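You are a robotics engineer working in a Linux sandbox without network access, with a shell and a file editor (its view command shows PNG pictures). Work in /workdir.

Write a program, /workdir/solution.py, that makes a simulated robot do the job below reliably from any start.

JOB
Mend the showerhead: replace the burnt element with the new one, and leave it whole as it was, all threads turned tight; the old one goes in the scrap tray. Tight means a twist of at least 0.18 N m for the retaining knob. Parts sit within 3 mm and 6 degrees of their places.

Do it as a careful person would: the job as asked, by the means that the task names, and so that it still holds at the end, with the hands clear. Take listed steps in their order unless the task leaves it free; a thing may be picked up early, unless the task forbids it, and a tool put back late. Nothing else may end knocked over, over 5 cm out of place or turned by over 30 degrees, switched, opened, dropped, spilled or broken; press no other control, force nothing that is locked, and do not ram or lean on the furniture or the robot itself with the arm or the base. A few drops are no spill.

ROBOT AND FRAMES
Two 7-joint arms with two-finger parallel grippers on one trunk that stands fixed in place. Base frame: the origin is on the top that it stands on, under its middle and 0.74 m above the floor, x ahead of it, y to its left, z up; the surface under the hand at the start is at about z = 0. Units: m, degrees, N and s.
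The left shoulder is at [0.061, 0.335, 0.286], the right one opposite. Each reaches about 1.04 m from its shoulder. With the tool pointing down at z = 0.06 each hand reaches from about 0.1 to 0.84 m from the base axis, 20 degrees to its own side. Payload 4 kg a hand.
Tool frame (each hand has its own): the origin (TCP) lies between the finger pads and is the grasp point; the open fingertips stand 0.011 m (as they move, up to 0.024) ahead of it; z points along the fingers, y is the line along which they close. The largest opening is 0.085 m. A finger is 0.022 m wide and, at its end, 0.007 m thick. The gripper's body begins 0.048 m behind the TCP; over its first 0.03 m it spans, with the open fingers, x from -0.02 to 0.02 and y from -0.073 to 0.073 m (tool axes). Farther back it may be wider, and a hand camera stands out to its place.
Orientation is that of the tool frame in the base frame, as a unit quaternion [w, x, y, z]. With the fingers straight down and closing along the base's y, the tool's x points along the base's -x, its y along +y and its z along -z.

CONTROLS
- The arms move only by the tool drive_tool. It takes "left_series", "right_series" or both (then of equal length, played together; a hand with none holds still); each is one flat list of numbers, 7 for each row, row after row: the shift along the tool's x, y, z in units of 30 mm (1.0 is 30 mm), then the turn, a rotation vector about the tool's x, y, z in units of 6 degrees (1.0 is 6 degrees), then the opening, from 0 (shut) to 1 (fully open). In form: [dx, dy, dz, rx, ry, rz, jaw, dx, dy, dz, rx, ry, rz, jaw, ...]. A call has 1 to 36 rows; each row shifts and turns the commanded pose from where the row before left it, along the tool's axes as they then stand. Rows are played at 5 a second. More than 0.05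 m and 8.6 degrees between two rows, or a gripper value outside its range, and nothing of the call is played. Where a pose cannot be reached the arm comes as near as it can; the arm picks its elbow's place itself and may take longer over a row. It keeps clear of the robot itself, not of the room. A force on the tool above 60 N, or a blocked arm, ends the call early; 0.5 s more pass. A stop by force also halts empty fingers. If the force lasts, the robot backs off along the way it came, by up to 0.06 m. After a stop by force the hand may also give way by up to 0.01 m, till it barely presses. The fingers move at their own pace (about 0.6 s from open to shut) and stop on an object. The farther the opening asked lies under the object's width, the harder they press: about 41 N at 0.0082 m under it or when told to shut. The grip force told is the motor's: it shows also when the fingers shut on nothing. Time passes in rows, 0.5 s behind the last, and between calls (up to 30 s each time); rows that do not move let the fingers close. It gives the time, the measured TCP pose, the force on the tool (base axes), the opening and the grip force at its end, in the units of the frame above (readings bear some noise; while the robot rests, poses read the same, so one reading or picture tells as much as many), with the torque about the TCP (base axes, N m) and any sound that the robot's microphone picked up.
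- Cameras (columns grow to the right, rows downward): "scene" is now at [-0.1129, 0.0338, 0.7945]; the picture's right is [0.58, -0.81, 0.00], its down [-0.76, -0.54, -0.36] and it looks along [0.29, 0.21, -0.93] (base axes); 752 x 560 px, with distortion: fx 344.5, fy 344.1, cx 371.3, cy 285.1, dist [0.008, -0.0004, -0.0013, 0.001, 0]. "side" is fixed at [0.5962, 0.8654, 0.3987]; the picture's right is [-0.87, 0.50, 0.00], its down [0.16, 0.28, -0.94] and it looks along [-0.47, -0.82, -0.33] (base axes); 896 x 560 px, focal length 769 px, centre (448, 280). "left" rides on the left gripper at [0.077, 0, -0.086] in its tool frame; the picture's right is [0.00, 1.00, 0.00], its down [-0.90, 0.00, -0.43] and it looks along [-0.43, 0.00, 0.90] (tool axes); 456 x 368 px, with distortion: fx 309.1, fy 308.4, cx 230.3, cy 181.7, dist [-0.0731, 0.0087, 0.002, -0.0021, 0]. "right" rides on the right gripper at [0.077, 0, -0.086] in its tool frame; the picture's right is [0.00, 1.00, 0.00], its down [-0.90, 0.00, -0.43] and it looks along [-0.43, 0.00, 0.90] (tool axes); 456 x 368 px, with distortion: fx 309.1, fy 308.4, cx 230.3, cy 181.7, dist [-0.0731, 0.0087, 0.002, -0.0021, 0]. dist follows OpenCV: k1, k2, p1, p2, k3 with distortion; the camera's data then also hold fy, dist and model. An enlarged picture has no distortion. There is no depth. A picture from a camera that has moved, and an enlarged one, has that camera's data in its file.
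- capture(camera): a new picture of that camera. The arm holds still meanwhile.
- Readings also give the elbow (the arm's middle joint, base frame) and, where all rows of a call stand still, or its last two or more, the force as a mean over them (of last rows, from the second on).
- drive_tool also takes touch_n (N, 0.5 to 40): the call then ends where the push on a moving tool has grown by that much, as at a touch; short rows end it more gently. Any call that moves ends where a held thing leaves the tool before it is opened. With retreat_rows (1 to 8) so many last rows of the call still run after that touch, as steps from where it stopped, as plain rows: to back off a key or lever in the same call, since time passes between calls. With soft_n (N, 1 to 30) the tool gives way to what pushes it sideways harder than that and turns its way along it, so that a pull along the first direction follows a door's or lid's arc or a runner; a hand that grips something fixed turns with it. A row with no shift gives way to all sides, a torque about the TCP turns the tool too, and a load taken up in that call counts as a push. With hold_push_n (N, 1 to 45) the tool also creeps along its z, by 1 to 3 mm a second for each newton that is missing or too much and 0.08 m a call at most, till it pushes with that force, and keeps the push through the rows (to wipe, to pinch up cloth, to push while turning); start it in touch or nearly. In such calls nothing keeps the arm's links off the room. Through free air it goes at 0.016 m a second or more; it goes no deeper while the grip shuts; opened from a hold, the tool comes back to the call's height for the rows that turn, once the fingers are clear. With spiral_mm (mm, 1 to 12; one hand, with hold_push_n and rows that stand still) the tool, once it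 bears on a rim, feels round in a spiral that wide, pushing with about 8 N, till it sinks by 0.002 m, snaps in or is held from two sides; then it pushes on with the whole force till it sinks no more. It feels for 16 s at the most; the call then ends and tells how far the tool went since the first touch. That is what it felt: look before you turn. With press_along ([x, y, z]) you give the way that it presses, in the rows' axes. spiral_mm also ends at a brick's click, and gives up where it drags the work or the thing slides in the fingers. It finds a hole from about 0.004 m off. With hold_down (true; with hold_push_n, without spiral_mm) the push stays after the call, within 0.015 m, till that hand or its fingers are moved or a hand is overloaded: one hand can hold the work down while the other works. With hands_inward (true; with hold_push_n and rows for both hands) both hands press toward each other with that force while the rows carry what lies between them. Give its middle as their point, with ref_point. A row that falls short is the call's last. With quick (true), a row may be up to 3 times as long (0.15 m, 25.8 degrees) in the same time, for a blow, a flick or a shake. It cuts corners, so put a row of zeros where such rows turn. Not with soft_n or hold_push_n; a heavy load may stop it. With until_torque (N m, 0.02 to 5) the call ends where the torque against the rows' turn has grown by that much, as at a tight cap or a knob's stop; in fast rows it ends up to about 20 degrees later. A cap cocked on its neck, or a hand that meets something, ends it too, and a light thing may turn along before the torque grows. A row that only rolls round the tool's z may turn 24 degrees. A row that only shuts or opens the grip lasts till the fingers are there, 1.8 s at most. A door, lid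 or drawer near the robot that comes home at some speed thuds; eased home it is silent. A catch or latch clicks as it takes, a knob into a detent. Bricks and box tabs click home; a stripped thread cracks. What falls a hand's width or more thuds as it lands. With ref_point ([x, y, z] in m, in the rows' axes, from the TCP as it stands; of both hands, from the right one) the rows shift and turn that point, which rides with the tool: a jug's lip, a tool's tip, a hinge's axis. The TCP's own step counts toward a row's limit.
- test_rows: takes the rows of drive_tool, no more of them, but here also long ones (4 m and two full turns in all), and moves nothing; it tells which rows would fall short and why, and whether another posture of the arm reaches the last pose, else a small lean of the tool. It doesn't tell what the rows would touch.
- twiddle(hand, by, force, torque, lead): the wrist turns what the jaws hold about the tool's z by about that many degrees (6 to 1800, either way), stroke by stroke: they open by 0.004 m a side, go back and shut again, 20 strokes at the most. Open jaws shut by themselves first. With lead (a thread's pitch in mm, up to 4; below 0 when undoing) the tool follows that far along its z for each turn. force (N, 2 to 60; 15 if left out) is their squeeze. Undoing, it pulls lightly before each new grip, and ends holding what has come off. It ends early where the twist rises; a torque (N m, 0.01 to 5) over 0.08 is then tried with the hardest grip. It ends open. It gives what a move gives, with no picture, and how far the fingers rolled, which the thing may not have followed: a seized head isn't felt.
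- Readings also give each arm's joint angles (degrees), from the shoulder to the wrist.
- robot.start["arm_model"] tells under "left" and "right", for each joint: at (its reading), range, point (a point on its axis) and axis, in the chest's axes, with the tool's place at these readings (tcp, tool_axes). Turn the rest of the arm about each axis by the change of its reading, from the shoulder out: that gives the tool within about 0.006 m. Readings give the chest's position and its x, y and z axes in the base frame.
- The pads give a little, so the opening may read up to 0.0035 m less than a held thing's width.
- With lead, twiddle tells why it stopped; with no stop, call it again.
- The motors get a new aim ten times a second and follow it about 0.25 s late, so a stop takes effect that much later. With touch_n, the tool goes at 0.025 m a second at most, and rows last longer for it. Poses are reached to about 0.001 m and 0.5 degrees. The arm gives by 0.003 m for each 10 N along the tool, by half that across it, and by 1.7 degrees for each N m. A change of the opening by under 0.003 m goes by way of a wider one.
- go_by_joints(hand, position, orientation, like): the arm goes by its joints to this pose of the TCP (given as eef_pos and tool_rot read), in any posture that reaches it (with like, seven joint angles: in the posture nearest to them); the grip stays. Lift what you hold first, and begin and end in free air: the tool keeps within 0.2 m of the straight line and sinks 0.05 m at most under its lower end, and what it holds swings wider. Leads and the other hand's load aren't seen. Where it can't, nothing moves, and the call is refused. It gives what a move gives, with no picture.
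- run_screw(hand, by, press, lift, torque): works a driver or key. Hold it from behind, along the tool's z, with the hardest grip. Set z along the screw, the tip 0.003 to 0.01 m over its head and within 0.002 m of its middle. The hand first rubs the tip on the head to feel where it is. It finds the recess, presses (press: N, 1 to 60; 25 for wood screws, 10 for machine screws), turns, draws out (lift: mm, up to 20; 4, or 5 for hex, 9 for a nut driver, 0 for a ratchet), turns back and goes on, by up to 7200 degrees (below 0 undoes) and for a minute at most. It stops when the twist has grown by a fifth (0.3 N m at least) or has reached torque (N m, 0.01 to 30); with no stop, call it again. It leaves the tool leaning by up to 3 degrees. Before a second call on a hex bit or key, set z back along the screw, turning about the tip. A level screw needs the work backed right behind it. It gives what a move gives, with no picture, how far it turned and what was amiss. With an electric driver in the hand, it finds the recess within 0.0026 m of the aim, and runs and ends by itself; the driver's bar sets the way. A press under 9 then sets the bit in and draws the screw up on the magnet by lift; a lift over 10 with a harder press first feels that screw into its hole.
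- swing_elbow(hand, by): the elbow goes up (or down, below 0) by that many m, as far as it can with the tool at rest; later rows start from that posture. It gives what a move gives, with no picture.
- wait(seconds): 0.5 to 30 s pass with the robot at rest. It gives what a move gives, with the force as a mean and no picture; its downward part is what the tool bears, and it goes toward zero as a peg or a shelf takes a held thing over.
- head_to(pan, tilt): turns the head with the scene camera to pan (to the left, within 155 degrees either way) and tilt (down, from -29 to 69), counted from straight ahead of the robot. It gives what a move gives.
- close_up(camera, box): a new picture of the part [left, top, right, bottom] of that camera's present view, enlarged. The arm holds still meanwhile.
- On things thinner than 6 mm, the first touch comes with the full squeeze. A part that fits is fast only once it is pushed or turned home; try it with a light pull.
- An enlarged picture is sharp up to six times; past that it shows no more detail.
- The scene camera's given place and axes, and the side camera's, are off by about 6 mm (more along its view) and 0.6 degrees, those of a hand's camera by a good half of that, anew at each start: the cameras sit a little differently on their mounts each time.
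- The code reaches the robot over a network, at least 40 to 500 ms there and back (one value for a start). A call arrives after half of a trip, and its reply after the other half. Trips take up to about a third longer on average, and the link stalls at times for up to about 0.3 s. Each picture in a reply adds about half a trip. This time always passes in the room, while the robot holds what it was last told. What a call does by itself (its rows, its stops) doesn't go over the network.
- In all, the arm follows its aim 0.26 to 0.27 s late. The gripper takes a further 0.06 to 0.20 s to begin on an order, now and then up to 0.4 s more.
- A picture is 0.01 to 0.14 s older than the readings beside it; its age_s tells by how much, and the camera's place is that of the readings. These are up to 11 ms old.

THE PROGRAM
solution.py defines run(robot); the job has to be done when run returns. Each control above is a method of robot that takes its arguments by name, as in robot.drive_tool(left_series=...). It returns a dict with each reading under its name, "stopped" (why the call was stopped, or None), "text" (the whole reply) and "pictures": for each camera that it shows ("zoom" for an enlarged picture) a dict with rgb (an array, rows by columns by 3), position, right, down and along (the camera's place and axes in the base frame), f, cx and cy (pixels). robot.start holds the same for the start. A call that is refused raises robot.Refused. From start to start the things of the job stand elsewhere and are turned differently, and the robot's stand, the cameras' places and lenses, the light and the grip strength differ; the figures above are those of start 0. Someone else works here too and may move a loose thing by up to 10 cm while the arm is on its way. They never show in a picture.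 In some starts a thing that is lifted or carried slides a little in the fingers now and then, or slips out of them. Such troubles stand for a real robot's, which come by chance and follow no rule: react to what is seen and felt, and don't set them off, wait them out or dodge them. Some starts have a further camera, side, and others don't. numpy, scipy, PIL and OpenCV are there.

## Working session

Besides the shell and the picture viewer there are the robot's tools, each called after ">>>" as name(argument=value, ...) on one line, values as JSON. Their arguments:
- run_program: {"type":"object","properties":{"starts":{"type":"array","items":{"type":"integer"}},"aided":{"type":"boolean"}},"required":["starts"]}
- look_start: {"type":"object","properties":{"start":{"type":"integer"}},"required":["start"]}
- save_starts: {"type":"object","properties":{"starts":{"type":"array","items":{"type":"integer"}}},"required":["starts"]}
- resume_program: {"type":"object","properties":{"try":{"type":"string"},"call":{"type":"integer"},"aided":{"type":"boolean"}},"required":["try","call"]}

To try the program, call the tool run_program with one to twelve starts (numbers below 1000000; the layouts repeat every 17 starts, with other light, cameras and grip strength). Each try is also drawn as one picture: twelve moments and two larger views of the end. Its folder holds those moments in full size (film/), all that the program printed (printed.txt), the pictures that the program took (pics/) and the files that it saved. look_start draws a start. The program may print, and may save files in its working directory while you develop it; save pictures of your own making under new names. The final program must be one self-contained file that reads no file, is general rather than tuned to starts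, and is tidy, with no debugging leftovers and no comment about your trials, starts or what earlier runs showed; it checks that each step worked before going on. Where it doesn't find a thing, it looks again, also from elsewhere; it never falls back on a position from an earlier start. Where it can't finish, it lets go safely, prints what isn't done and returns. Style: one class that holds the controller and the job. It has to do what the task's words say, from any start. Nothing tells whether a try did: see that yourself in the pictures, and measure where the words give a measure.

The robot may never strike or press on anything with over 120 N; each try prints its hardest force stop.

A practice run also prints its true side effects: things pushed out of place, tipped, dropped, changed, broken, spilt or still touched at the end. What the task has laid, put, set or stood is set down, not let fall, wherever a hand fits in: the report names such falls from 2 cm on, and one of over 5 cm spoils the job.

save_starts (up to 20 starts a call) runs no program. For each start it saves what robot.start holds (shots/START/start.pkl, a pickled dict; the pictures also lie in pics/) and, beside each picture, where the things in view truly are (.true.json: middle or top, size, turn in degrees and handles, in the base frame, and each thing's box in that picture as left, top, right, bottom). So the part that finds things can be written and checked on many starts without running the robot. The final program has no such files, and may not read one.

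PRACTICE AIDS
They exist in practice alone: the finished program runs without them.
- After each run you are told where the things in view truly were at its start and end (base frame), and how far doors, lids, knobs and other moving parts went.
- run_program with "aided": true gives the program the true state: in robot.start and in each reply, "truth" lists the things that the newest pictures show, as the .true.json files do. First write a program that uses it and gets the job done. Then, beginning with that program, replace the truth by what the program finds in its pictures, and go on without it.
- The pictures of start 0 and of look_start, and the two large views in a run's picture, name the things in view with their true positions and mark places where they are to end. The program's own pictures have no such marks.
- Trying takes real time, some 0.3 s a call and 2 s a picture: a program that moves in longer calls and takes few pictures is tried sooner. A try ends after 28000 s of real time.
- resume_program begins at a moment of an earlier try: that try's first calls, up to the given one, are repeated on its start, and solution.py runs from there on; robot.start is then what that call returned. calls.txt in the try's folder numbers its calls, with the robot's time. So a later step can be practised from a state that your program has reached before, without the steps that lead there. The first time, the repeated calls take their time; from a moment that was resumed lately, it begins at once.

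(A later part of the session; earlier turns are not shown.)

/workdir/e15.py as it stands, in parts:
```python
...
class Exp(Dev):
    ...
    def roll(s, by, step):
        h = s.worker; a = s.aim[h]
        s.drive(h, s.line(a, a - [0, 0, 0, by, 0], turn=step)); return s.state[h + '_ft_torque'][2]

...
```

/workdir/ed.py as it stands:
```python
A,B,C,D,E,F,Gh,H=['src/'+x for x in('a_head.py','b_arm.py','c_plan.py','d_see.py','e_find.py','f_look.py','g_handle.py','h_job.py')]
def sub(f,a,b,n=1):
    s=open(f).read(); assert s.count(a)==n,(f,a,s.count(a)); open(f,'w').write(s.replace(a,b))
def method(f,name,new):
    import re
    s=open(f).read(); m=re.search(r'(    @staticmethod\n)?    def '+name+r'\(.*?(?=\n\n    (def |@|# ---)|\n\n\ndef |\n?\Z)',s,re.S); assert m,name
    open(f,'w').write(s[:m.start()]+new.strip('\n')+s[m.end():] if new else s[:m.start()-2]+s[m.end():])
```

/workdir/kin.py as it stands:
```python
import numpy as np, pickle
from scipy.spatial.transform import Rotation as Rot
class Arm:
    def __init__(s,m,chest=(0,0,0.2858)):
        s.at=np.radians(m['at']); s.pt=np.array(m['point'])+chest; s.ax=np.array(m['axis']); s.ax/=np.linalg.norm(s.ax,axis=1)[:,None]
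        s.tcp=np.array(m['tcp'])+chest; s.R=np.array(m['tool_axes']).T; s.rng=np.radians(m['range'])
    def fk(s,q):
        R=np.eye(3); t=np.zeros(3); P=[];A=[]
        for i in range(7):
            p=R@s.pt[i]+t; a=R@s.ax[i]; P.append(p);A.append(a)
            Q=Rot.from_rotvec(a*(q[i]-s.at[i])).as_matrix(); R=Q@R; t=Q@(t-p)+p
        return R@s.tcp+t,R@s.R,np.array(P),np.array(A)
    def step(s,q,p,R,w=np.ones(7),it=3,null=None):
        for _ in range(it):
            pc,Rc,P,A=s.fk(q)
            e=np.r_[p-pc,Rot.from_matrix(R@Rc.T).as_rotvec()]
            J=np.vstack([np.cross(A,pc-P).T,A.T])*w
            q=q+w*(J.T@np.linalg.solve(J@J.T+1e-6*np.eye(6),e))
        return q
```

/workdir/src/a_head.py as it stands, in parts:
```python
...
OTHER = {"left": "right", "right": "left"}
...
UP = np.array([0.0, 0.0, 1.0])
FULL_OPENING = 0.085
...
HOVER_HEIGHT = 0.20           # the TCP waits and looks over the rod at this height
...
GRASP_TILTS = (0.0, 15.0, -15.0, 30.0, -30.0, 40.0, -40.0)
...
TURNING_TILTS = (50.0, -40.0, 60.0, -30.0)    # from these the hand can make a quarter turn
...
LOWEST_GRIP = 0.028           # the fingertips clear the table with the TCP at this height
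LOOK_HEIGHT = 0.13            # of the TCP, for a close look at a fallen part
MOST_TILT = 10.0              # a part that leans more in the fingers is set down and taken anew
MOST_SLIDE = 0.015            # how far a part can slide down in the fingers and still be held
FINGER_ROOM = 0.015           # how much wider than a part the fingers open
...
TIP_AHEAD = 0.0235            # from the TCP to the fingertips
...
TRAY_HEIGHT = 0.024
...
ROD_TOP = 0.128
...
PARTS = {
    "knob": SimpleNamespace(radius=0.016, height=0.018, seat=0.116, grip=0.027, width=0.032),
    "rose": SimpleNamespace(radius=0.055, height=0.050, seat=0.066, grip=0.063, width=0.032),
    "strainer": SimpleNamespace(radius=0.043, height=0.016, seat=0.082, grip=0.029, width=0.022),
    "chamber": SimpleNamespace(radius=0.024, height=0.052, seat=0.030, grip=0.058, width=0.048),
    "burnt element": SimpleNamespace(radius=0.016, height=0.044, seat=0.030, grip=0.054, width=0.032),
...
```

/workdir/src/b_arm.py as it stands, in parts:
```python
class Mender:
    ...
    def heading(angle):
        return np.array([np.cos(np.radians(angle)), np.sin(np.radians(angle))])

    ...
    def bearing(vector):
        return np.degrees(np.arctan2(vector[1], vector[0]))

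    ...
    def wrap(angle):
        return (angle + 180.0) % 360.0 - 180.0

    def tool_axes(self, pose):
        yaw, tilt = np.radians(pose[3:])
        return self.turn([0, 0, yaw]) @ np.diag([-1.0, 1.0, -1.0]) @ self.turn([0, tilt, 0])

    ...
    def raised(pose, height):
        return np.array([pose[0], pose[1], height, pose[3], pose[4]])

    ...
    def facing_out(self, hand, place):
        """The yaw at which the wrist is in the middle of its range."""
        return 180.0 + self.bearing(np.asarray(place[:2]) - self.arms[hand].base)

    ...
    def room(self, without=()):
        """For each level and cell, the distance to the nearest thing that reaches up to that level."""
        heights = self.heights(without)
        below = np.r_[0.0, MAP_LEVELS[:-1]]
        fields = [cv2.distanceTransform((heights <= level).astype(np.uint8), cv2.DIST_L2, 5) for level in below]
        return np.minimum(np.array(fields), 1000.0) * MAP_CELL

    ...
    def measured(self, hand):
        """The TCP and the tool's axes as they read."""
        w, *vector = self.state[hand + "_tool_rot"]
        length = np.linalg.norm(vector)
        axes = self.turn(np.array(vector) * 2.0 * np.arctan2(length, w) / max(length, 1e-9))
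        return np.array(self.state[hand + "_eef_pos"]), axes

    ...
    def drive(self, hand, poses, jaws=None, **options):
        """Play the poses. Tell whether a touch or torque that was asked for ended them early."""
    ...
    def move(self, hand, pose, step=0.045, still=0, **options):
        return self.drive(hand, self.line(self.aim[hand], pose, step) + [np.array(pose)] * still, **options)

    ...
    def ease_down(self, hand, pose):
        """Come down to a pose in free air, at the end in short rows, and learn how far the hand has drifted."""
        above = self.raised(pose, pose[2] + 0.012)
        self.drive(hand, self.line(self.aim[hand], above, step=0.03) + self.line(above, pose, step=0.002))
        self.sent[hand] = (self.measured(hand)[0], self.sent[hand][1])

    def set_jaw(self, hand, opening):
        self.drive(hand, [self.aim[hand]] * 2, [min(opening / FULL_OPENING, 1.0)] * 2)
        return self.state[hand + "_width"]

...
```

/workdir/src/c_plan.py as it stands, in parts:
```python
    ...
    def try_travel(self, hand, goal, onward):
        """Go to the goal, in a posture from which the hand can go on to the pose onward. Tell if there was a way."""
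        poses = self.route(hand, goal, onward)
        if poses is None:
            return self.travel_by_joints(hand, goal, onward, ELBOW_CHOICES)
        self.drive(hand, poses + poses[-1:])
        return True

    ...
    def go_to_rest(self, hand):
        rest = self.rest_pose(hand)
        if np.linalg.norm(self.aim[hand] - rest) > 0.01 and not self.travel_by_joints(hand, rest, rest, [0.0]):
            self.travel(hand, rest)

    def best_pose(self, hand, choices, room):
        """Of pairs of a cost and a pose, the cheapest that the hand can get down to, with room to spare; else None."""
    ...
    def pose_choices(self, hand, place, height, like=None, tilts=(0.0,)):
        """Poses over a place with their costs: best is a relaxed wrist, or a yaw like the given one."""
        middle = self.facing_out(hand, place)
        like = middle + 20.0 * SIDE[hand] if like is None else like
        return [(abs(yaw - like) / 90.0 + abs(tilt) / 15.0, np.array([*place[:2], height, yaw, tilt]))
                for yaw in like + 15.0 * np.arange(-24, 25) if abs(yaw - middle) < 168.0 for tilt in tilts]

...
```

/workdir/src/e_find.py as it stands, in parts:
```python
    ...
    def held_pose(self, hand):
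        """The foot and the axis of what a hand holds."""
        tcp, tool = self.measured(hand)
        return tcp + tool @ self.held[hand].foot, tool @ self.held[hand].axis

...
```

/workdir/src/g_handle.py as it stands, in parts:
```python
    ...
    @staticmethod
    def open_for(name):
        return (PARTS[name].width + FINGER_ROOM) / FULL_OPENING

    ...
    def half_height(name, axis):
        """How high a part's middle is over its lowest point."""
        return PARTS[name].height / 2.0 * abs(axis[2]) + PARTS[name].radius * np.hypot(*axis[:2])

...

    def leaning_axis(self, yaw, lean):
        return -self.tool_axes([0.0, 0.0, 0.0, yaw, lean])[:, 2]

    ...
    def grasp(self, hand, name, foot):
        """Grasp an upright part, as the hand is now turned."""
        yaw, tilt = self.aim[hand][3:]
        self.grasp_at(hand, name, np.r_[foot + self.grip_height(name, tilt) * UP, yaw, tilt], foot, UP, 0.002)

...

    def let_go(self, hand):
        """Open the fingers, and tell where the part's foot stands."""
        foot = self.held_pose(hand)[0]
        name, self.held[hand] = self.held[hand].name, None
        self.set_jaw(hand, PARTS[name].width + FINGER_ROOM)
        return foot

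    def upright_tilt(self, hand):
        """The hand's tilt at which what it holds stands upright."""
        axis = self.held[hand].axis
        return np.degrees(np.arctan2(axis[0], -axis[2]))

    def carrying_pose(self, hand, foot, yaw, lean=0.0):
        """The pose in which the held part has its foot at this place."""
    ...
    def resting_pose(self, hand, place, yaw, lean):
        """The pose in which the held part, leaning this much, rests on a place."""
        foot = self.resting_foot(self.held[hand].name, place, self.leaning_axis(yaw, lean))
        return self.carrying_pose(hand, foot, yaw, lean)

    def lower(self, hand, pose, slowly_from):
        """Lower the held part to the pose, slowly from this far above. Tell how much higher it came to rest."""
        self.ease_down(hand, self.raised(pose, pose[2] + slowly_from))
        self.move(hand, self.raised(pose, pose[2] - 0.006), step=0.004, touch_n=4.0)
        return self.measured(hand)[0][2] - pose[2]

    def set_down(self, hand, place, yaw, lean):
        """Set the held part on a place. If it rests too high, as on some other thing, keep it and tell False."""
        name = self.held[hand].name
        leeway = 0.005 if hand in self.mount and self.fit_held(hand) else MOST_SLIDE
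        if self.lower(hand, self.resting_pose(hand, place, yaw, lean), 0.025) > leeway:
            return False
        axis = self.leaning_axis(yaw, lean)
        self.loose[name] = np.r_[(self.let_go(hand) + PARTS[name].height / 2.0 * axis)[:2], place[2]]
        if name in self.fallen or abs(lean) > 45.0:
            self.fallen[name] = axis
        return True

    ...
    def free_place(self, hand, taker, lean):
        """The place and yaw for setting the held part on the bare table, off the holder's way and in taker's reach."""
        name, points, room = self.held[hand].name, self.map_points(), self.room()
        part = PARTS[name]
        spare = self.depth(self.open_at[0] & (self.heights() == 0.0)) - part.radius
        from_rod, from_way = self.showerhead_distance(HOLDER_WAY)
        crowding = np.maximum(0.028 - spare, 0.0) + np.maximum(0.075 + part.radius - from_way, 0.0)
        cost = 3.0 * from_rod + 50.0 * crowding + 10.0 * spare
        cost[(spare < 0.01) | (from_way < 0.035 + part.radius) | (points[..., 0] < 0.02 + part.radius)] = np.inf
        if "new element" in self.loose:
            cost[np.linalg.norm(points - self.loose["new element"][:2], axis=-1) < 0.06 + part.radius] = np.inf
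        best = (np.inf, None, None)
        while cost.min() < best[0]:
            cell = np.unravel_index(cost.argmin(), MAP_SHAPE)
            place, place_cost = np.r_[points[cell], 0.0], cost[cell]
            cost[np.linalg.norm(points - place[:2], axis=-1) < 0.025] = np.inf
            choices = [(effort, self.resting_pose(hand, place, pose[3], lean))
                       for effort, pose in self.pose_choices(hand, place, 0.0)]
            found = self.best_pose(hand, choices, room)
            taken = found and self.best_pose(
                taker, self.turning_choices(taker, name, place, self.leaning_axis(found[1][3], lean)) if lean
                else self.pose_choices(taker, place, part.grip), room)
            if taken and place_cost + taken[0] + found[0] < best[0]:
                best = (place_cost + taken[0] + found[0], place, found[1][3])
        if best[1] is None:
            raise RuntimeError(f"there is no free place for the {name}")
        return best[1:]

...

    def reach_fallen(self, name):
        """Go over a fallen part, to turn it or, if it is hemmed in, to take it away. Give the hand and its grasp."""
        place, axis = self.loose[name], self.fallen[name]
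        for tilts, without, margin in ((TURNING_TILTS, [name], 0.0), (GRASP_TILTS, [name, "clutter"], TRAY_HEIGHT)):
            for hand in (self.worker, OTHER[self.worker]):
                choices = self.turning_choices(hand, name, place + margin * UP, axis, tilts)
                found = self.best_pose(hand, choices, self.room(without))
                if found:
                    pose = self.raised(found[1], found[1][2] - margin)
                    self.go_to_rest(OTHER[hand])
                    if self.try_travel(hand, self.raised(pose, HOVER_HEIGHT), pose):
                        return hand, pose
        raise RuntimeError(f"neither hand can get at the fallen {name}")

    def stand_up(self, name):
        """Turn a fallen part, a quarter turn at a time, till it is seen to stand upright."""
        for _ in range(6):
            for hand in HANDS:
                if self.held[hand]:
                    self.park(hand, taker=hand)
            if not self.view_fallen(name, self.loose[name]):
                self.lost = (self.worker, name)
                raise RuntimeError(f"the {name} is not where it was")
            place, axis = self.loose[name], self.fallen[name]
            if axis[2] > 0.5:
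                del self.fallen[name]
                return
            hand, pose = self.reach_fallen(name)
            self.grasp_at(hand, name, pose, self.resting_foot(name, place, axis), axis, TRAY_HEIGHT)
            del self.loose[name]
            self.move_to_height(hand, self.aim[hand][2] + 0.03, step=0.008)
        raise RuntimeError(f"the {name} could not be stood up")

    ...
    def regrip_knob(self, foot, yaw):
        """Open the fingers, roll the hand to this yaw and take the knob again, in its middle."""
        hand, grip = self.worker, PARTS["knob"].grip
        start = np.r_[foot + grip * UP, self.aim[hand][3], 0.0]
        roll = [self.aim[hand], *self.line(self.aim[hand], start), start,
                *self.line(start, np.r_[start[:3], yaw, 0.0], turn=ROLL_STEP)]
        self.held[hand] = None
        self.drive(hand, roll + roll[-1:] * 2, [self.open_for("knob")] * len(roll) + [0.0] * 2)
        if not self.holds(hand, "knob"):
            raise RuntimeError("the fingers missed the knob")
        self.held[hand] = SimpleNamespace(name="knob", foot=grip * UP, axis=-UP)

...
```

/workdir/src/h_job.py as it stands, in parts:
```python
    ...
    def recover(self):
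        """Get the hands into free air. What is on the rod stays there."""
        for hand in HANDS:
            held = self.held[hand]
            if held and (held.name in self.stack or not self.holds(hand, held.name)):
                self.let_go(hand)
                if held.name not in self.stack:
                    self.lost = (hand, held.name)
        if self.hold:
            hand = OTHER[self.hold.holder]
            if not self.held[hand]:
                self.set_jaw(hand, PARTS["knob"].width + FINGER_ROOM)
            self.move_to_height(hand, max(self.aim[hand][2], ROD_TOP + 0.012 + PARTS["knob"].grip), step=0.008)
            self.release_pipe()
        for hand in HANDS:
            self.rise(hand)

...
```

```bash
cd /workdir; cp -r src src_0; cat > e16.py <<'E'
from ed import *
sub(A,'''LOOK_HEIGHT = 0.13 ''','''HIGH_GRIP = 0.043             # and at this one the rim of a tray
LOOK_HEIGHT = 0.13 ''')
method(Gh,'open_for','')
method(Gh,'leaning_axis','''
    def leaning_axis(self, hand, yaw, lean):
        """The held part's axis at this yaw, with the hand leaning this much more than for carrying it."""
        return self.tool_axes([0.0, 0.0, 0.0, yaw, self.upright_tilt(hand) + lean]) @ self.held[hand].axis
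''')
method(Gh,'holds','''
    def holds(self, hand, width):
        return abs(self.state[hand + "_width"] - width) < 0.0045
''')
method(Gh,'grasp_at','''
    def grasp_at(self, hand, name, pose, foot, axis):
        """Come down to a pose, and shut the fingers on a part that has this foot and axis."""
        part, held_axis = PARTS[name], self.tool_axes(pose).T @ axis
        width = part.height if abs(held_axis[1]) > 0.5 else part.width
        self.jaw[hand] = (width + FINGER_ROOM) / FULL_OPENING
        middle = foot + part.height / 2.0 * axis
        top = max(middle[2] + self.half_height(name, axis), ROD_TOP if name in self.stack else 0.0)
        self.ease_down(hand, self.raised(pose, max(pose[2] + 0.028, top + TIP_AHEAD + 0.004)))
        if self.move(hand, pose, step=0.005, touch_n=6.0) and self.aim[hand][2] > pose[2] + 0.002:
            raise RuntimeError(f"the fingers met something on the way down to the {name}")
        self.set_jaw(hand, 0.0)
        if not self.holds(hand, width):
            self.set_jaw(hand, width + FINGER_ROOM)
            raise RuntimeError(f"the fingers missed the {name}")
        tcp, tool = self.measured(hand)
        held_foot = tool.T @ (middle - tcp) * [1.0, 0.0, 1.0] - part.height / 2.0 * held_axis
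        self.held[hand] = SimpleNamespace(name=name, foot=held_foot, axis=held_axis, width=width)
''')
sub(Gh,"yaw, tilt], foot, UP, 0.002)","yaw, tilt], foot, UP)")
method(Gh,'let_go','''
    def let_go(self, hand):
        """Open the fingers, and tell where the part's foot stands."""
        foot = self.held_pose(hand)[0]
        width, self.held[hand] = self.held[hand].width, None
        self.set_jaw(hand, width + FINGER_ROOM)
        return foot
''')
method(Gh,'upright_tilt','''
    def upright_tilt(self, hand):
        """The hand's tilt at which what it holds stands upright. A part held by its ends lies at any tilt."""
        x, y, z = self.held[hand].axis
        return np.degrees(np.arctan2(x, -z)) if abs(y) < 0.5 else 0.0
''')
sub(Gh,"place, self.leaning_axis(yaw, lean))\n        return self.carrying","place, self.leaning_axis(hand, yaw, lean))\n        return self.carrying")
sub(Gh,"axis = self.leaning_axis(yaw, lean)","axis = self.leaning_axis(hand, yaw, lean)")
sub(Gh,"if name in self.fallen or abs(lean) > 45.0:","if name in self.fallen or axis[2] < 0.5:")
sub(Gh,"self.raised(pose, pose[2] - 0.006), step=0.004","self.raised(pose, pose[2] - MOST_SLIDE), step=0.004")
sub(Gh,'''            taken = found and self.best_pose(
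                taker, self.turning_choices(taker, name, place, self.leaning_axis(found[1][3], lean)) if lean
                else self.pose_choices(taker, place, part.grip), room)
''','''            axis = self.leaning_axis(hand, found[1][3], lean) if found else UP
            taken = found and self.best_pose(taker, self.pose_choices(taker, place, part.grip) if axis[2] > 0.5
                                             else self.turning_choices(taker, name, place, axis), room)
''')
sub(Gh,'''        self.held[hand] = None
        self.drive(hand, roll + roll[-1:] * 2, [self.open_for("knob")] * len(roll) + [0.0] * 2)
        if not self.holds(hand, "knob"):
            raise RuntimeError("the fingers missed the knob")
        self.held[hand] = SimpleNamespace(name="knob", foot=grip * UP, axis=-UP)''','''        self.held[hand] = None
        self.drive(hand, roll + roll[-1:] * 2, [(width + FINGER_ROOM) / FULL_OPENING] * len(roll) + [0.0] * 2)
        if not self.holds(hand, width):
            raise RuntimeError("the fingers missed the knob")
        self.held[hand] = SimpleNamespace(name="knob", foot=grip * UP, axis=-UP, width=width)''')
sub(Gh,'''hand, grip = self.worker, PARTS["knob"].grip\n''','''hand, grip, width = self.worker, PARTS["knob"].grip, PARTS["knob"].width\n''')
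sub(H,"not self.holds(hand, held.name))","not self.holds(hand, held.width))")
method(Gh,'turning_choices','''
    def poses_along(self, hand, place, height, direction, tilts):
        """Poses over a place, with their costs, in which the fingers close at right angles to a direction."""
        middle = self.facing_out(hand, place)
        choices = self.pose_choices(hand, place, height, middle + self.wrap(self.bearing(direction) - middle), tilts)
        return [(abs(pose[3] - middle) / 90.0 + 0.4 * tilts.index(pose[4]), pose) for _, pose in choices
                if abs(self.heading(pose[3] + 90.0) @ direction[:2]) < 0.1]

    def turning_choices(self, hand, name, place, axis):
        """The same for a grasp from which a fallen part can be turned. Best is a hand that leans to the part's top."""
        height = place[2] + max(LOWEST_GRIP, self.half_height(name, axis) + 0.008)
        half_width = PARTS[name].radius if abs(axis[2]) > 0.5 else PARTS[name].height / 2.0
        choices = []
        for cost, pose in self.poses_along(hand, place, height, axis, TURNING_TILTS):
            leaning = np.sign(pose[4]) * self.heading(pose[3])
            pose[:2] += max(LOWEST_GRIP - half_width, 0.008) * leaning
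            choices.append((cost + 4.0 * (leaning @ axis[:2] < -0.5), pose))
        return choices

    def lifting_choices(self, hand, name, place, axis):
        """The same for taking it away from a tight spot. The fingers stay high, and take a lying part by its ends."""
        height = place[2] + (PARTS[name].height + 0.008 if abs(axis[2]) > 0.5 else HIGH_GRIP)
        choices = self.poses_along(hand, place, height, np.cross(axis, UP), GRASP_TILTS)
        for _, pose in choices:
            pose[:2] -= 0.015 * self.tool_axes(pose)[:2, 2]
        return choices
''')
method(Gh,'reach_fallen','''
    def reach_fallen(self, name):
        """Go over a fallen part, to turn it or, if it is hemmed in, to take it away. Give the hand and its grasp."""
        place, axis = self.loose[name], self.fallen[name]
        for choices, without, leeway in ((self.turning_choices, [name], 0.0),
                                         (self.lifting_choices, [name, "clutter"], 0.01)):
            for hand in (self.worker, OTHER[self.worker]):
                found = self.best_pose(hand, choices(hand, name, place + leeway * UP, axis), self.room(without))
                if found:
                    pose = self.raised(found[1], found[1][2] - leeway)
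                    self.go_to_rest(OTHER[hand])
                    if self.try_travel(hand, self.raised(pose, HOVER_HEIGHT), pose):
                        return hand, pose
        raise RuntimeError(f"neither hand can get at the fallen {name}")
''')
sub(Gh,"axis), axis, TRAY_HEIGHT)","axis), axis)")
E
python e16.py; grep -n "open_for\|holds(" src/*.py d*.py sim*.py mock.py; cat sim3.py; cat mock.py | head -120
```

```text
src/g_handle.py:22:    def holds(self, hand, width):
src/g_handle.py:41:        if not self.holds(hand, width):
src/g_handle.py:364:        if not self.holds(hand, width):
src/h_job.py:161:            if held and (held.name in self.stack or not self.holds(hand, held.width)):
d1.py:35:            if s.held[hand] and not s.holds(hand, s.held[hand].name): s.note('LOST', hand, s.held[hand].name, r[hand + '_width'])
# dev: mock flow with one part toppled
from sim2 import *
class W3(World):
    def row(s,h,row,kw):
        H=s.hold[h]; p,R=s.cmd[h]; m=s.m; n=s.victim
        if n and row[6]<=0 and H is None and n in s.axis:
            mid=s.part[n]+PARTS[n].height/2*s.axis[n]
            if np.linalg.norm(p-mid)<.03 and abs(R[:,1]@s.axis[n])<.1:
                s.hold[h]=(n,R.T@(s.part[n]-p)); s.ax=R.T@s.axis[n]; s.w[h]=PARTS[n].width; return
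        if H and H[0]==n and n in s.axis:
            if row[6]>0:
                s.hold[h]=None; s.w[h]=row[6]*.085; s.moves+=[round(s.axis[n][2])]
                if s.axis[n][2]>.9: del s.axis[n]; s.part[n][2]=0
                return
            f=p+R@H[1]; a=R@s.ax; low=(f+PARTS[n].height/2*a)[2]-m.half_height(n,a); s.axis[n]=a; s.part[n]=f
            if low<-.0005 and 'touch_n' in kw: s.cmd[h]=(p-low*UP,R); s.part[n]=f-low*UP; return 'touch, as asked'
            return
        return super().row(h,row,kw)
class S3(Stub):
    def fit_fallen(s,v,name,place):
        w=s.robot; a=w.axis.get(name,UP); mid=w.part[name]+PARTS[name].height/2*a
        return NS(place=np.r_[mid[:2],0.002],axis=a if abs(a[2])<.5 else np.sign(a[2])*UP)
def trial(seed):
    rng=np.random.default_rng(seed); n=int(rng.integers(101,122))
    w=W3(n%17); m=S3(w); m.log=[]; w.m=m; w.gap=(1,); M=pickle.load(open(f'v/map{n}.pkl','rb')); w.axis={}; w.victim=None; w.moves=[]
    m.MAP=M; m.TR=M['tray']; w.setup(M['rod'].copy(),M['pipe'],M['loose']['new element'].copy())
    name=str(rng.choice(['new element','new element','chamber','knob'])); out=io.StringIO(); t0=time.time()
    with contextlib.redirect_stdout(out):
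        for k,(_,a) in enumerate(m.steps()[:6]): m.do_step(a)
        for _ in range(200):
            d=rng.uniform(0,.08)*m.heading(rng.uniform(0,360)); p=w.part[name][:2]+d
            if free(m,w,name,p) or (m.depth(m.in_tray)[m.map_cells(p)]>.02): break
        a=-UP if rng.random()<.25 else np.r_[m.heading(rng.uniform(0,360)),0]
        w.victim=name; w.axis[name]=a; w.part[name]=m.resting_foot(name,np.r_[p,0],a); m.loose[name]=np.r_[p,0]; m.fallen[name]=a; t=w.t; t1=time.time()
        try: ok=m.do_step(lambda:m.fetch(m.worker,name))
        except Exception as e:
            import traceback; ok=False; out.write('CRASH '+traceback.format_exc()[-400:])
    print(seed,'map',n,name,p.round(3),round(m.bearing(a)),a[2],m.worker,'OK' if ok else 'FAIL',w.moves,round(w.t-t),'s cpu',round(time.time()-t1),w.gap[0],*sorted(set(out.getvalue().strip().split('\n'))),flush=True)
    return m,w
if __name__=='__main__':
    for s in sys.argv[1:]: trial(int(s))
# dev: kinematic stand-in for the robot (no pictures, no contact)
import numpy as np,pickle
from kin import Arm
from scipy.spatial.transform import Rotation as Rot
class Refused(Exception): pass
class Mock:
    Refused=Refused
    def __init__(s,n):
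        s.start=pickle.load(open(f'/workdir/shots/{n}/start.pkl','rb')); st=s.start; s.t=0; s.calls=0; s.rng=np.random.default_rng(n)
        s.arm={h:Arm(st['arm_model'][h],st['chest position']) for h in('left','right')}
        s.q={h:np.radians(st[h+'_joint angles']) for h in s.arm}; s.cmd={h:s.arm[h].fk(s.q[h])[:2] for h in s.arm}; s.w={h:.085 for h in s.arm}
        s.cam={h:(s.cmd[h][1].T@(np.array(st['pictures'][h]['position'])-s.cmd[h][0]),s.cmd[h][1].T@np.c_[st['pictures'][h]['right'],st['pictures'][h]['down'],st['pictures'][h]['along']]) for h in s.arm}
        s.F={h:np.zeros(3) for h in s.arm}; s.T={h:np.zeros(3) for h in s.arm}
    def reply(s,stopped=None,text=''):
        s.calls+=1; r=dict(stopped=stopped,text=text,time=s.t,pictures={})
        for h in s.arm:
            p,R=s.arm[h].fk(s.q[h])[:2]; q=Rot.from_matrix(R).as_quat()
            r.update({h+'_eef_pos':p.round(4).tolist(),h+'_tool_rot':[q[3],*q[:3]],h+'_width':s.w[h],h+'_joint angles':np.degrees(s.q[h]).tolist(),h+'_force':s.F[h].tolist(),h+'_ft_torque':s.T[h].tolist(),h+'_gripper_force':0})
        return r
    def row(s,h,row,kw): s.w[h]=row[6]*.085
    def drive_tool(s,left_series=None,right_series=None,**kw):
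        for h,ser in(('left',left_series),('right',right_series)):
            if ser is None: continue
            rows=np.array(ser).reshape(-1,7); assert 1<=len(rows)<=36,len(rows)
            for r in rows:
                d,a=np.linalg.norm(r[:3])*.03,np.linalg.norm(r[3:6])*6
                assert d<=.05 and 0<=r[6]<=1,r
                assert a<=8.6 or (a<=24 and d<6e-5 and np.hypot(r[3],r[4])<1e-3),r
            s.t+=.6
            for k,r in enumerate(rows):
                p,R=s.cmd[h]; s.cmd[h]=(p+R@r[:3]*.03,R@Rot.from_rotvec(np.radians(r[3:6]*6)).as_matrix())
                s.t+=max(.2,np.linalg.norm(r[:3])*.03/.025 if 'touch_n' in kw else 0)
                stop=s.row(h,r,kw)
                q=s.arm[h].step(s.q[h],*s.cmd[h])
                if s.too_near(h,q): s.cmd[h]=(p,R); return s.reply(text='out of reach')
                s.q[h]=q
                lo,hi=s.arm[h].rng.T; assert np.all((s.q[h]>lo)&(s.q[h]<hi)),(h,np.degrees(s.q[h]))
                if stop: return s.reply(stop)
        return s.reply()
    def too_near(s,h,q):
        m=s.m; o='left' if h=='right' else 'right'; b=m.balls(h,q)[17:-1].copy(); b[4:6,3]+=.014; b[7,3]+=.010
        return m.gap(b,m.balls(o,s.q[o])[:5])<0
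    def test_rows(s,**kw):
        (k,ser),=kw.items(); h=k[:-7]; rows=np.array(ser).reshape(-1,7); assert 1<=len(rows)<=36; (p,R),q=s.cmd[h],s.q[h]
        for r in rows:
            p,R=p+R@r[:3]*.03,R@Rot.from_rotvec(np.radians(r[3:6]*6)).as_matrix(); q=s.arm[h].step(q,p,R)
            if s.too_near(h,q): print('(oracle no)',end=' '); return s.reply(text='would fall short')
        return s.reply(text='every row is in reach')
    def go_by_joints(s,hand,position,orientation,like):
        R=Rot.from_quat([*orientation[1:],orientation[0]]).as_matrix(); q=s.arm[hand].step(np.radians(like),np.array(position),R)
        assert abs(q-np.radians(like)).max()<.02
        s.t+=.6+np.degrees(abs(q-s.q[hand]).max())/20; s.q[hand]=q; s.cmd[hand]=(np.array(position),Rot.from_rotvec(np.radians(s.rng.normal(0,.15,3))).as_matrix()@R); return s.reply()
    def pic(s,h):
        p,R=s.cmd[h]; d=dict(s.start['pictures'][h]); A=R@s.cam[h][1]; d.update(position=p+R@s.cam[h][0],right=A[:,0],down=A[:,1],along=A[:,2]); s.t+=.15; return d
    def capture(s,camera): r=s.reply(); r['pictures']={camera:s.pic(camera)}; return r
    def close_up(s,camera,box):
        assert 0<=box[0]<box[2]<=456 and 0<=box[1]<box[3]<=368,box
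        r=s.reply(); d=s.pic(camera); k=456/(box[2]-box[0]); d.update(f=d['f']*k,cx=(d['cx']-box[0])*k,cy=(d['cy']-box[1])*k); r['pictures']={'zoom':d}; return r
```

```bash
cd /workdir; grep -h graspat runs/031*/log.txt | awk '{$1="";$2="";print}' | cut -c1-140 | head -50; cat sim2.py; sed -n 1,200p sim.py
```

```text
  graspat right new element [160.4 215.2 32. 255. 15. ] short 0.0 0.0324 [0.4, 1.2, 2.9]
  graspat right new element [204. 244. 32. 270. 15.] short 0.0 0.0314 [-0.4, -0.5, -0.7]
  graspat right new element [ 390.4 -126.5 30. 252.7 50. ] short -0.0 0.0316 [-0.7, 0.3, 0.6]
  graspat right new element [ 64.5 128.3 28. 340. 50. ] short -0.0 0.0313 [1.3, 0.2, -0.4]
  graspat right new element [ 345. -204.6 30. 240. -40. ] short 0.0 0.0317 [0.0, -0.2, 0.7]
  graspat right new element [ 112.4 -466.5 28. 213.9 50. ] short -0.0 0.0311 [-0.2, -0.6, -1.2]
  graspat right new element [ 325.8 -235.4 54.3 239.7 0. ] short -0.0 0.0314 [-0.3, 0.3, 1.1]
  graspat right new element [228.6 221.9 32. 345. 50. ] short 0.0 0.0316 [-0.5, -0.8, 0.2]
  graspat right new element [404.8 42.2 28. 282.8 50. ] short -0.0 0.0315 [0.7, 0.1, 0.7]
  graspat right new element [372.9 13.4 30. 255. 50. ] short 0.0 0.0314 [0.3, -0.8, 0.5]
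  graspat right new element [395.8 31.2 28. 282.8 50. ] short -0.0 0.0312 [-0.6, 0.2, 0.2]
  graspat right new element [375.4 25.3 54.2 268.4 0. ] short 0.0 0.0314 [0.0, 0.4, 0.1]
  graspat right new element [176. 132. 32. 255. 0.] short 0.0 0.0314 [-0.8, -0.2, 0.7]
  graspat right new element [ 392.7 -191.8 30. 259.1 50. ] short -0.0 0.0314 [0.2, -0.3, 0.2]
  graspat right new element [327.4 37.5 28. 198.4 50. ] short -0.0 0.0318 [-0.4, 0.6, 0.0]
  graspat right new element [262.9 500.4 32. 255. 50. ] short 0.0 0.0312 [0.3, -0.2, 1.6]
  graspat right new element [ 234.4 -317.2 28. 101.7 50. ] short -0.0 0.031 [-0.1, 0.8, 0.5]
  graspat right new element [360.4 -19. 30. 210. -40. ] short 0.0 0.0314 [-0.5, 0.2, 0.1]
  graspat right new element [ 123.5 -205.4 28. 324.7 -40. ] short -0.0 0.0309 [0.3, 0.0, 0.0]
  graspat right new element [289.5 245.5 54.1 273.4 0. ] short 0.0 0.0314 [0.2, 0.3, -1.2]
  graspat left new element [ 56. 228. 32. 90. -40.] short 0.0 0.0311 [-0.4, -0.1, -0.1]
  graspat left new element [118.5 470.7 28. 144.3 50. ] short -0.0 0.0313 [0.0, 0.0, 1.0]
  graspat left new element [254.4 -63. 30. 30. 50. ] short 0.0 0.0315 [0.0, -0.5, -0.3]
  graspat left new element [342.2 -16. 28. 88.8 50. ] short -0.0 0.0314 [-0.5, 0.1, 1.1]
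  graspat left new element [245.1 -69.3 54. 164.8 0. ] short -0.0 0.0316 [0.8, 0.3, 0.3]
  graspat right new element [203. 141. 32. 255. 0.] short 0.0 0.0314 [0.3, 0.1, 0.3]
  graspat right new element [ 327.1 -190.3 30. 202.9 -40. ] short -0.0 0.0315 [0.4, -0.4, 0.0]
  graspat right new element [ 357.7 -160. 28. 264.6 -40. ] short -0.0 0.0315 [-0.7, -1.1, -0.3]
  graspat right new element [ 439. -155.4 30. 240. 50. ] short 0.0 0.0318 [-0.6, 0.8, 0.2]
  graspat right new element [ 387.9 -199.1 28. 120.7 50. ] short -0.0 0.0312 [0.5, 0.1, -0.2]
  graspat right new element [ 331.3 -193.3 54.5 187.9 0. ] short -0.0 0.0312 [-0.3, 0.8, 0.4]
  graspat right new element [146. 154. 32. 180. 50.] short 0.0 0.0316 [0.4, 0.0, 0.4]
  graspat right new element [415.1 -7.9 28. 277.9 50. ] short -0.0 0.0316 [0.2, -1.1, 0.8]
  graspat right new element [310.9 78.5 30. 195. -40. ] short 0.0 0.0319 [-0.1, 0.9, 0.6]
  graspat right new element [403.3 16. 28. 311.3 50. ] short -0.0 0.0315 [0.0, -0.5, -0.4]
  graspat right new element [299.5 74.7 54.4 189.3 0. ] short 0.0 0.032 [-0.3, -0.8, 0.9]
# dev: whole flow on the mock with one thing moved at random before a step
from sim import *
import io,contextlib
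from scipy import ndimage
def free(m,w,name,p,pipe=None):
    P=m.map_points(); H=m.MAP['ground']; solid=(H>0.0)&~m.in_tray if name=='new element' and False else H>0
    for n,f in w.part.items():
        if n!=name and np.linalg.norm(f[:2]-w.rod)>.01 and f[2]<.01: solid=solid|(np.linalg.norm(P-f[:2],axis=-1)<PARTS[n].radius)
    for a in m.arms.values(): solid=solid|(np.linalg.norm(P-a.base,axis=-1)<.055)
    solid=solid|(np.linalg.norm(P,axis=-1)<.06)|(P[...,0]<-.01)
    def body(rod,pipe):
        o=P-rod; al=np.clip(o@m.heading(pipe),0,.127)
        return (np.linalg.norm(o,axis=-1)<.06)|(np.linalg.norm(o-al[...,None]*m.heading(pipe),axis=-1)<.02)
    if name=='body': return not (solid&body(p,pipe)).any()
    solid=solid|body(w.rod,w.pipe)
    return not (solid&(np.linalg.norm(P-p,axis=-1)<PARTS[name].radius+.005)).any()
def trial(seed,kind):
    rng=np.random.default_rng(seed); n=int(rng.integers(17,41) if seed<1000 else rng.integers(101,122))
    w=World(n%17); m=Stub(w); m.log=[]; w.m=m; w.gap=(1,); M=pickle.load(open(f'v/map{n}.pkl','rb'))
    m.MAP=M; m.TR=M['tray']; w.setup(M['rod'].copy(),M['pipe'],M['loose']['new element'].copy())
    if kind=='body': step,name=int(rng.choice([1,2,3,4,5,5,6,8,10])),'body'
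    else: step=int(rng.integers(6,11)); name=['new element','chamber','strainer','rose','knob'][step-6]
    do=m.do_step; count=[0]; info=['']
    def do_step(a):
        if count[0]==step:
            if m.worker is None: m.choose_worker()
            for _ in range(200):
                d=rng.uniform(.04,.1)*m.heading(rng.uniform(0,360)); pipe=w.pipe+rng.uniform(-15,15)
                if name=='body' and free(m,w,name,w.rod+d,pipe):
                    for f in w.part.values():
                        if np.linalg.norm(f[:2]-w.rod)<.005: f[:2]+=d
                    w.rod=w.rod+d; w.pipe=pipe; info[0]=f'{w.rod.round(3)} {pipe:.0f}'; break
                if name!='body' and free(m,w,name,w.part[name][:2]+d): w.part[name][:2]+=d; w.part[name][2]=0; info[0]=f'{w.part[name].round(3)}'; break
        count[0]+=1; return do(a)
    m.do_step=do_step; out=io.StringIO()
    try:
        with contextlib.redirect_stdout(out): m.mend()
    except Exception as e: out.write('CRASH '+repr(e)+'\n')
    L=out.getvalue().strip().split('\n'); print(seed,'map',n,name,'step',step,info[0],m.worker,round(w.t),w.gap[0],'OK' if 'mended' in L[-1] else 'FAIL',*sorted(set(L[:-1])),L[-1][:50] if 'mended' not in L[-1] else '',flush=True)
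    return m,w
if __name__=='__main__':
    for s in sys.argv[2:]: trial(int(s),sys.argv[1])
# dev: whole flow on a kinematic world with stubbed vision
from dev_vis import *
from dev_truth import truth,paint
from mock import Mock
import sys,time
PARTS=G['PARTS']; UP=G['UP']
class World(Mock):
    def setup(s,rod,pipe,el):
        s.rod=rod; s.pipe=pipe; s.part={n:np.r_[rod,p.seat] for n,p in PARTS.items()}; s.part['new element']=np.array(el); s.hold={'left':None,'right':None}; s.turns=0; s.on=True; s.yaw={}
    def row(s,h,row,kw):
        m=s.m; o=G['OTHER'][h]; g=m.robot_gap(m.balls(h,s.q[h]),m.balls(o,s.q[o]))
        if g<s.gap[0]: s.gap=(round(g,4),h,round(s.t))
        p,R=s.cmd[h]; yaw=np.degrees(np.arctan2(R[1,1],R[0,1])); d=(yaw-s.yaw.get(h,yaw)+180)%360-180; s.yaw[h]=yaw; s.F[h]=np.zeros(3); s.T[h]=np.zeros(3)
        H=s.hold[h]
        if row[6]>0: s.w[h]=row[6]*.085; s.hold[h]=None; return
        if H is None:
            s.w[h]=0
            for n,f in s.part.items():
                if np.linalg.norm(p-f-PARTS[n].grip*UP)<.011 and PARTS[n].width>s.w[h]: s.hold[h]=(n,R.T@(f-p)); s.w[h]=PARTS[n].width
            if np.linalg.norm(p[:2]-s.rod-.085*m.heading(s.pipe))<.008 and p[2]<.035: s.w[h]=.0246
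            return
        n,o=H; f=p+R@o
        if kw.get('touch_n')==15:
            d_=f[:2]-s.part[n][:2]
            for g_ in s.part.values():
                if np.linalg.norm(g_[:2]-s.rod)<.004: g_[:2]+=d_
            s.rod=s.rod+d_; return
        over=np.linalg.norm(f[:2]-s.rod)<.003; stop=None
        if n=='knob' and over and (s.on or f[2]<.1242):
            if s.on or d<0:
                s.turns+=d/360; s.on=s.turns<6.1
            else: s.turns=6.11
            z=.116+.00125*max(s.turns,0) if s.on else .1237
            if s.on and f[2]>z+.001: s.F[h][2]=-7
            if s.turns<0:
                s.T[h][2]=-s.turns*360*.02
                if 'until_torque' in kw: stop='torque, as asked'
            if 'touch_n' in kw and (not s.on or f[2]>z+.002): stop='touch, as asked'; s.cmd[h]=(p+(z-f[2])*UP,R)
            f[2]=z
        else:
            z=PARTS[n].seat if over and n!='knob' else .004+.016*np.hypot(R[2,0],R[2,1]) if n=='burnt element' else 0
            if f[2]<z-.0005 and 'touch_n' in kw: stop='touch, as asked'; s.cmd[h]=(p+(z-f[2])*UP,R); f[2]=z
        s.part[n]=f; return stop
    def wait(s,seconds): s.t+=seconds+.3; return s.reply()
class Stub(G['Mender']):
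    def make_view(s,hand,p): return NS(hand=hand,rgb=p['rgb'],focal=np.array([p['f']]*2),centre=np.array([p['cx'],p['cy']]),origin=np.array(p['position']),axes=np.c_[p['right'],p['down'],p['along']],tool=s.measured(hand),width=s.state[hand+'_width'])
    def sees(s,v,n,f):
        k=len(s.outline(v,n,f,UP,s.hiders(v.hand,n,f))[0]); p=f+s.face_points(n)
        return k>=25 and s.visible(v,p,[*s.fingers(v),*s.hiders(v.hand,n,f)]).sum()>=3
    def learn_table_colour(s,*a): pass
    def add_to_map(s,v): pass
    def find_showerhead(s,v): return (1,s.robot.rod,s.robot.pipe)
    def find_loose(s,v,name): return NS(foot=s.robot.part[name].copy(),score=1,points=50) if s.tray is None or s.sees(v,name,s.robot.part[name]) else None
    def find_scrap_tray(s,v): return s.TR
    def survey(s):
        super().survey(); s.__dict__.update(s.MAP); s.found_at=s.rod
    def foot_on_rod(s,v,n): return s.robot.part[n].copy()
    def confirm(s,v,n,foot,reach,rises=None):
        f=np.r_[s.robot.rod,0] if n=='body' else s.robot.part[n]
        near=np.linalg.norm((f-foot)[:2])<reach
        if near and not s.sees(v,n,f): print('HIDDEN',n,s.aim[v.hand][3:].round()); return None
        return NS(foot=f.copy(),score=.9,points=80) if near else None
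    def fit_pipe(s,v,rod): return s.robot.pipe,.5
    def fit_held(s,h): return True
    def is_bare(s,*a): return True
    def shows_scrap(s,v): return True
    def fit_mount(s,h,views,n,foot): s.log.append(f'cal{h[0]}{len(views)}'); return np.zeros(6)
    def go_by_joints(s,*a): s.J+=1; return super().go_by_joints(*a)
    def do_step(s,a):
        t=s.robot.t; s.J=0; r=super().do_step(a); s.log.append(f'{s.robot.t-t:.0f}'+'j'*s.J); return r
def one(n,show=False):
    w=World(n%17); m=Stub(w); m.log=[]; w.m=m; w.gap=(1,)
    if os.path.exists(f'v/map{n}.pkl'): M=pickle.load(open(f'v/map{n}.pkl','rb'))
    else:
        T=truth(n); k=mender(); paint(k,T,G); P=k.map_points(); t=T['scrap tray']; o=P-t['centre'][:2]
        tr=(abs(o@k.heading(t['yaw']))<t['size'][0]/2)&(abs(o@k.heading(t['yaw']+90))<t['size'][1]/2)
        op=np.zeros_like(k.open_at); op[:]=(k.ground==0)&(P[...,0]>0)&(abs(P[...,1])<.45)&(k.showerhead_distance()[0]>.08)
        for a in k.arms.values(): op&=np.linalg.norm(P-a.base,axis=-1)>.07
        M=dict(rod=k.rod,pipe=k.pipe,loose=k.loose,tray=tr,ground=k.ground,open_at=op)
    m.MAP=M; m.TR=M['tray']; w.setup(M['rod'].copy(),M['pipe'],M['loose']['new element'].copy())
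    places={}; park=m.park
    def p(h,taker):
        nm=m.held[h].name; park(h,taker); places[nm+str(len(places))]=(m.loose[nm].copy(),nm)
    m.park=p
    t0=time.time(); print(n,end=' '); m.mend(); print('   ',m.worker,round(w.t),'s',w.calls,'calls',round(time.time()-t0),'cpu',w.gap,*m.log)
    H=m.ground; im=cv2.applyColorMap(np.uint8(np.sqrt(H/.27)*255),cv2.COLORMAP_TURBO); im[m.open_at[0]&(H==0)]=(255,255,255); im=cv2.resize(im,None,fx=2,fy=2)
    px=lambda q:tuple(int(x) for x in ((q[:2]-G['MAP_CORNER'])/.0025)[::-1])
    cv2.circle(im,px(m.rod),22,(0,0,255),2); cv2.line(im,px(m.rod),px(m.rod+.28*m.heading(m.pipe)),(0,0,255),2)
    for f,nm in places.values(): cv2.circle(im,px(f),int(PARTS[nm].radius/.0025),(255,0,0),-1)
    return np.ascontiguousarray(im[::-1,::-1])
if __name__=='__main__':
    from sheet import sheet
    ns=[int(a) for a in sys.argv[1:]] or list(range(17))
    sheet([one(n) for n in ns],'v/a.png',4,480,labels=ns)
```

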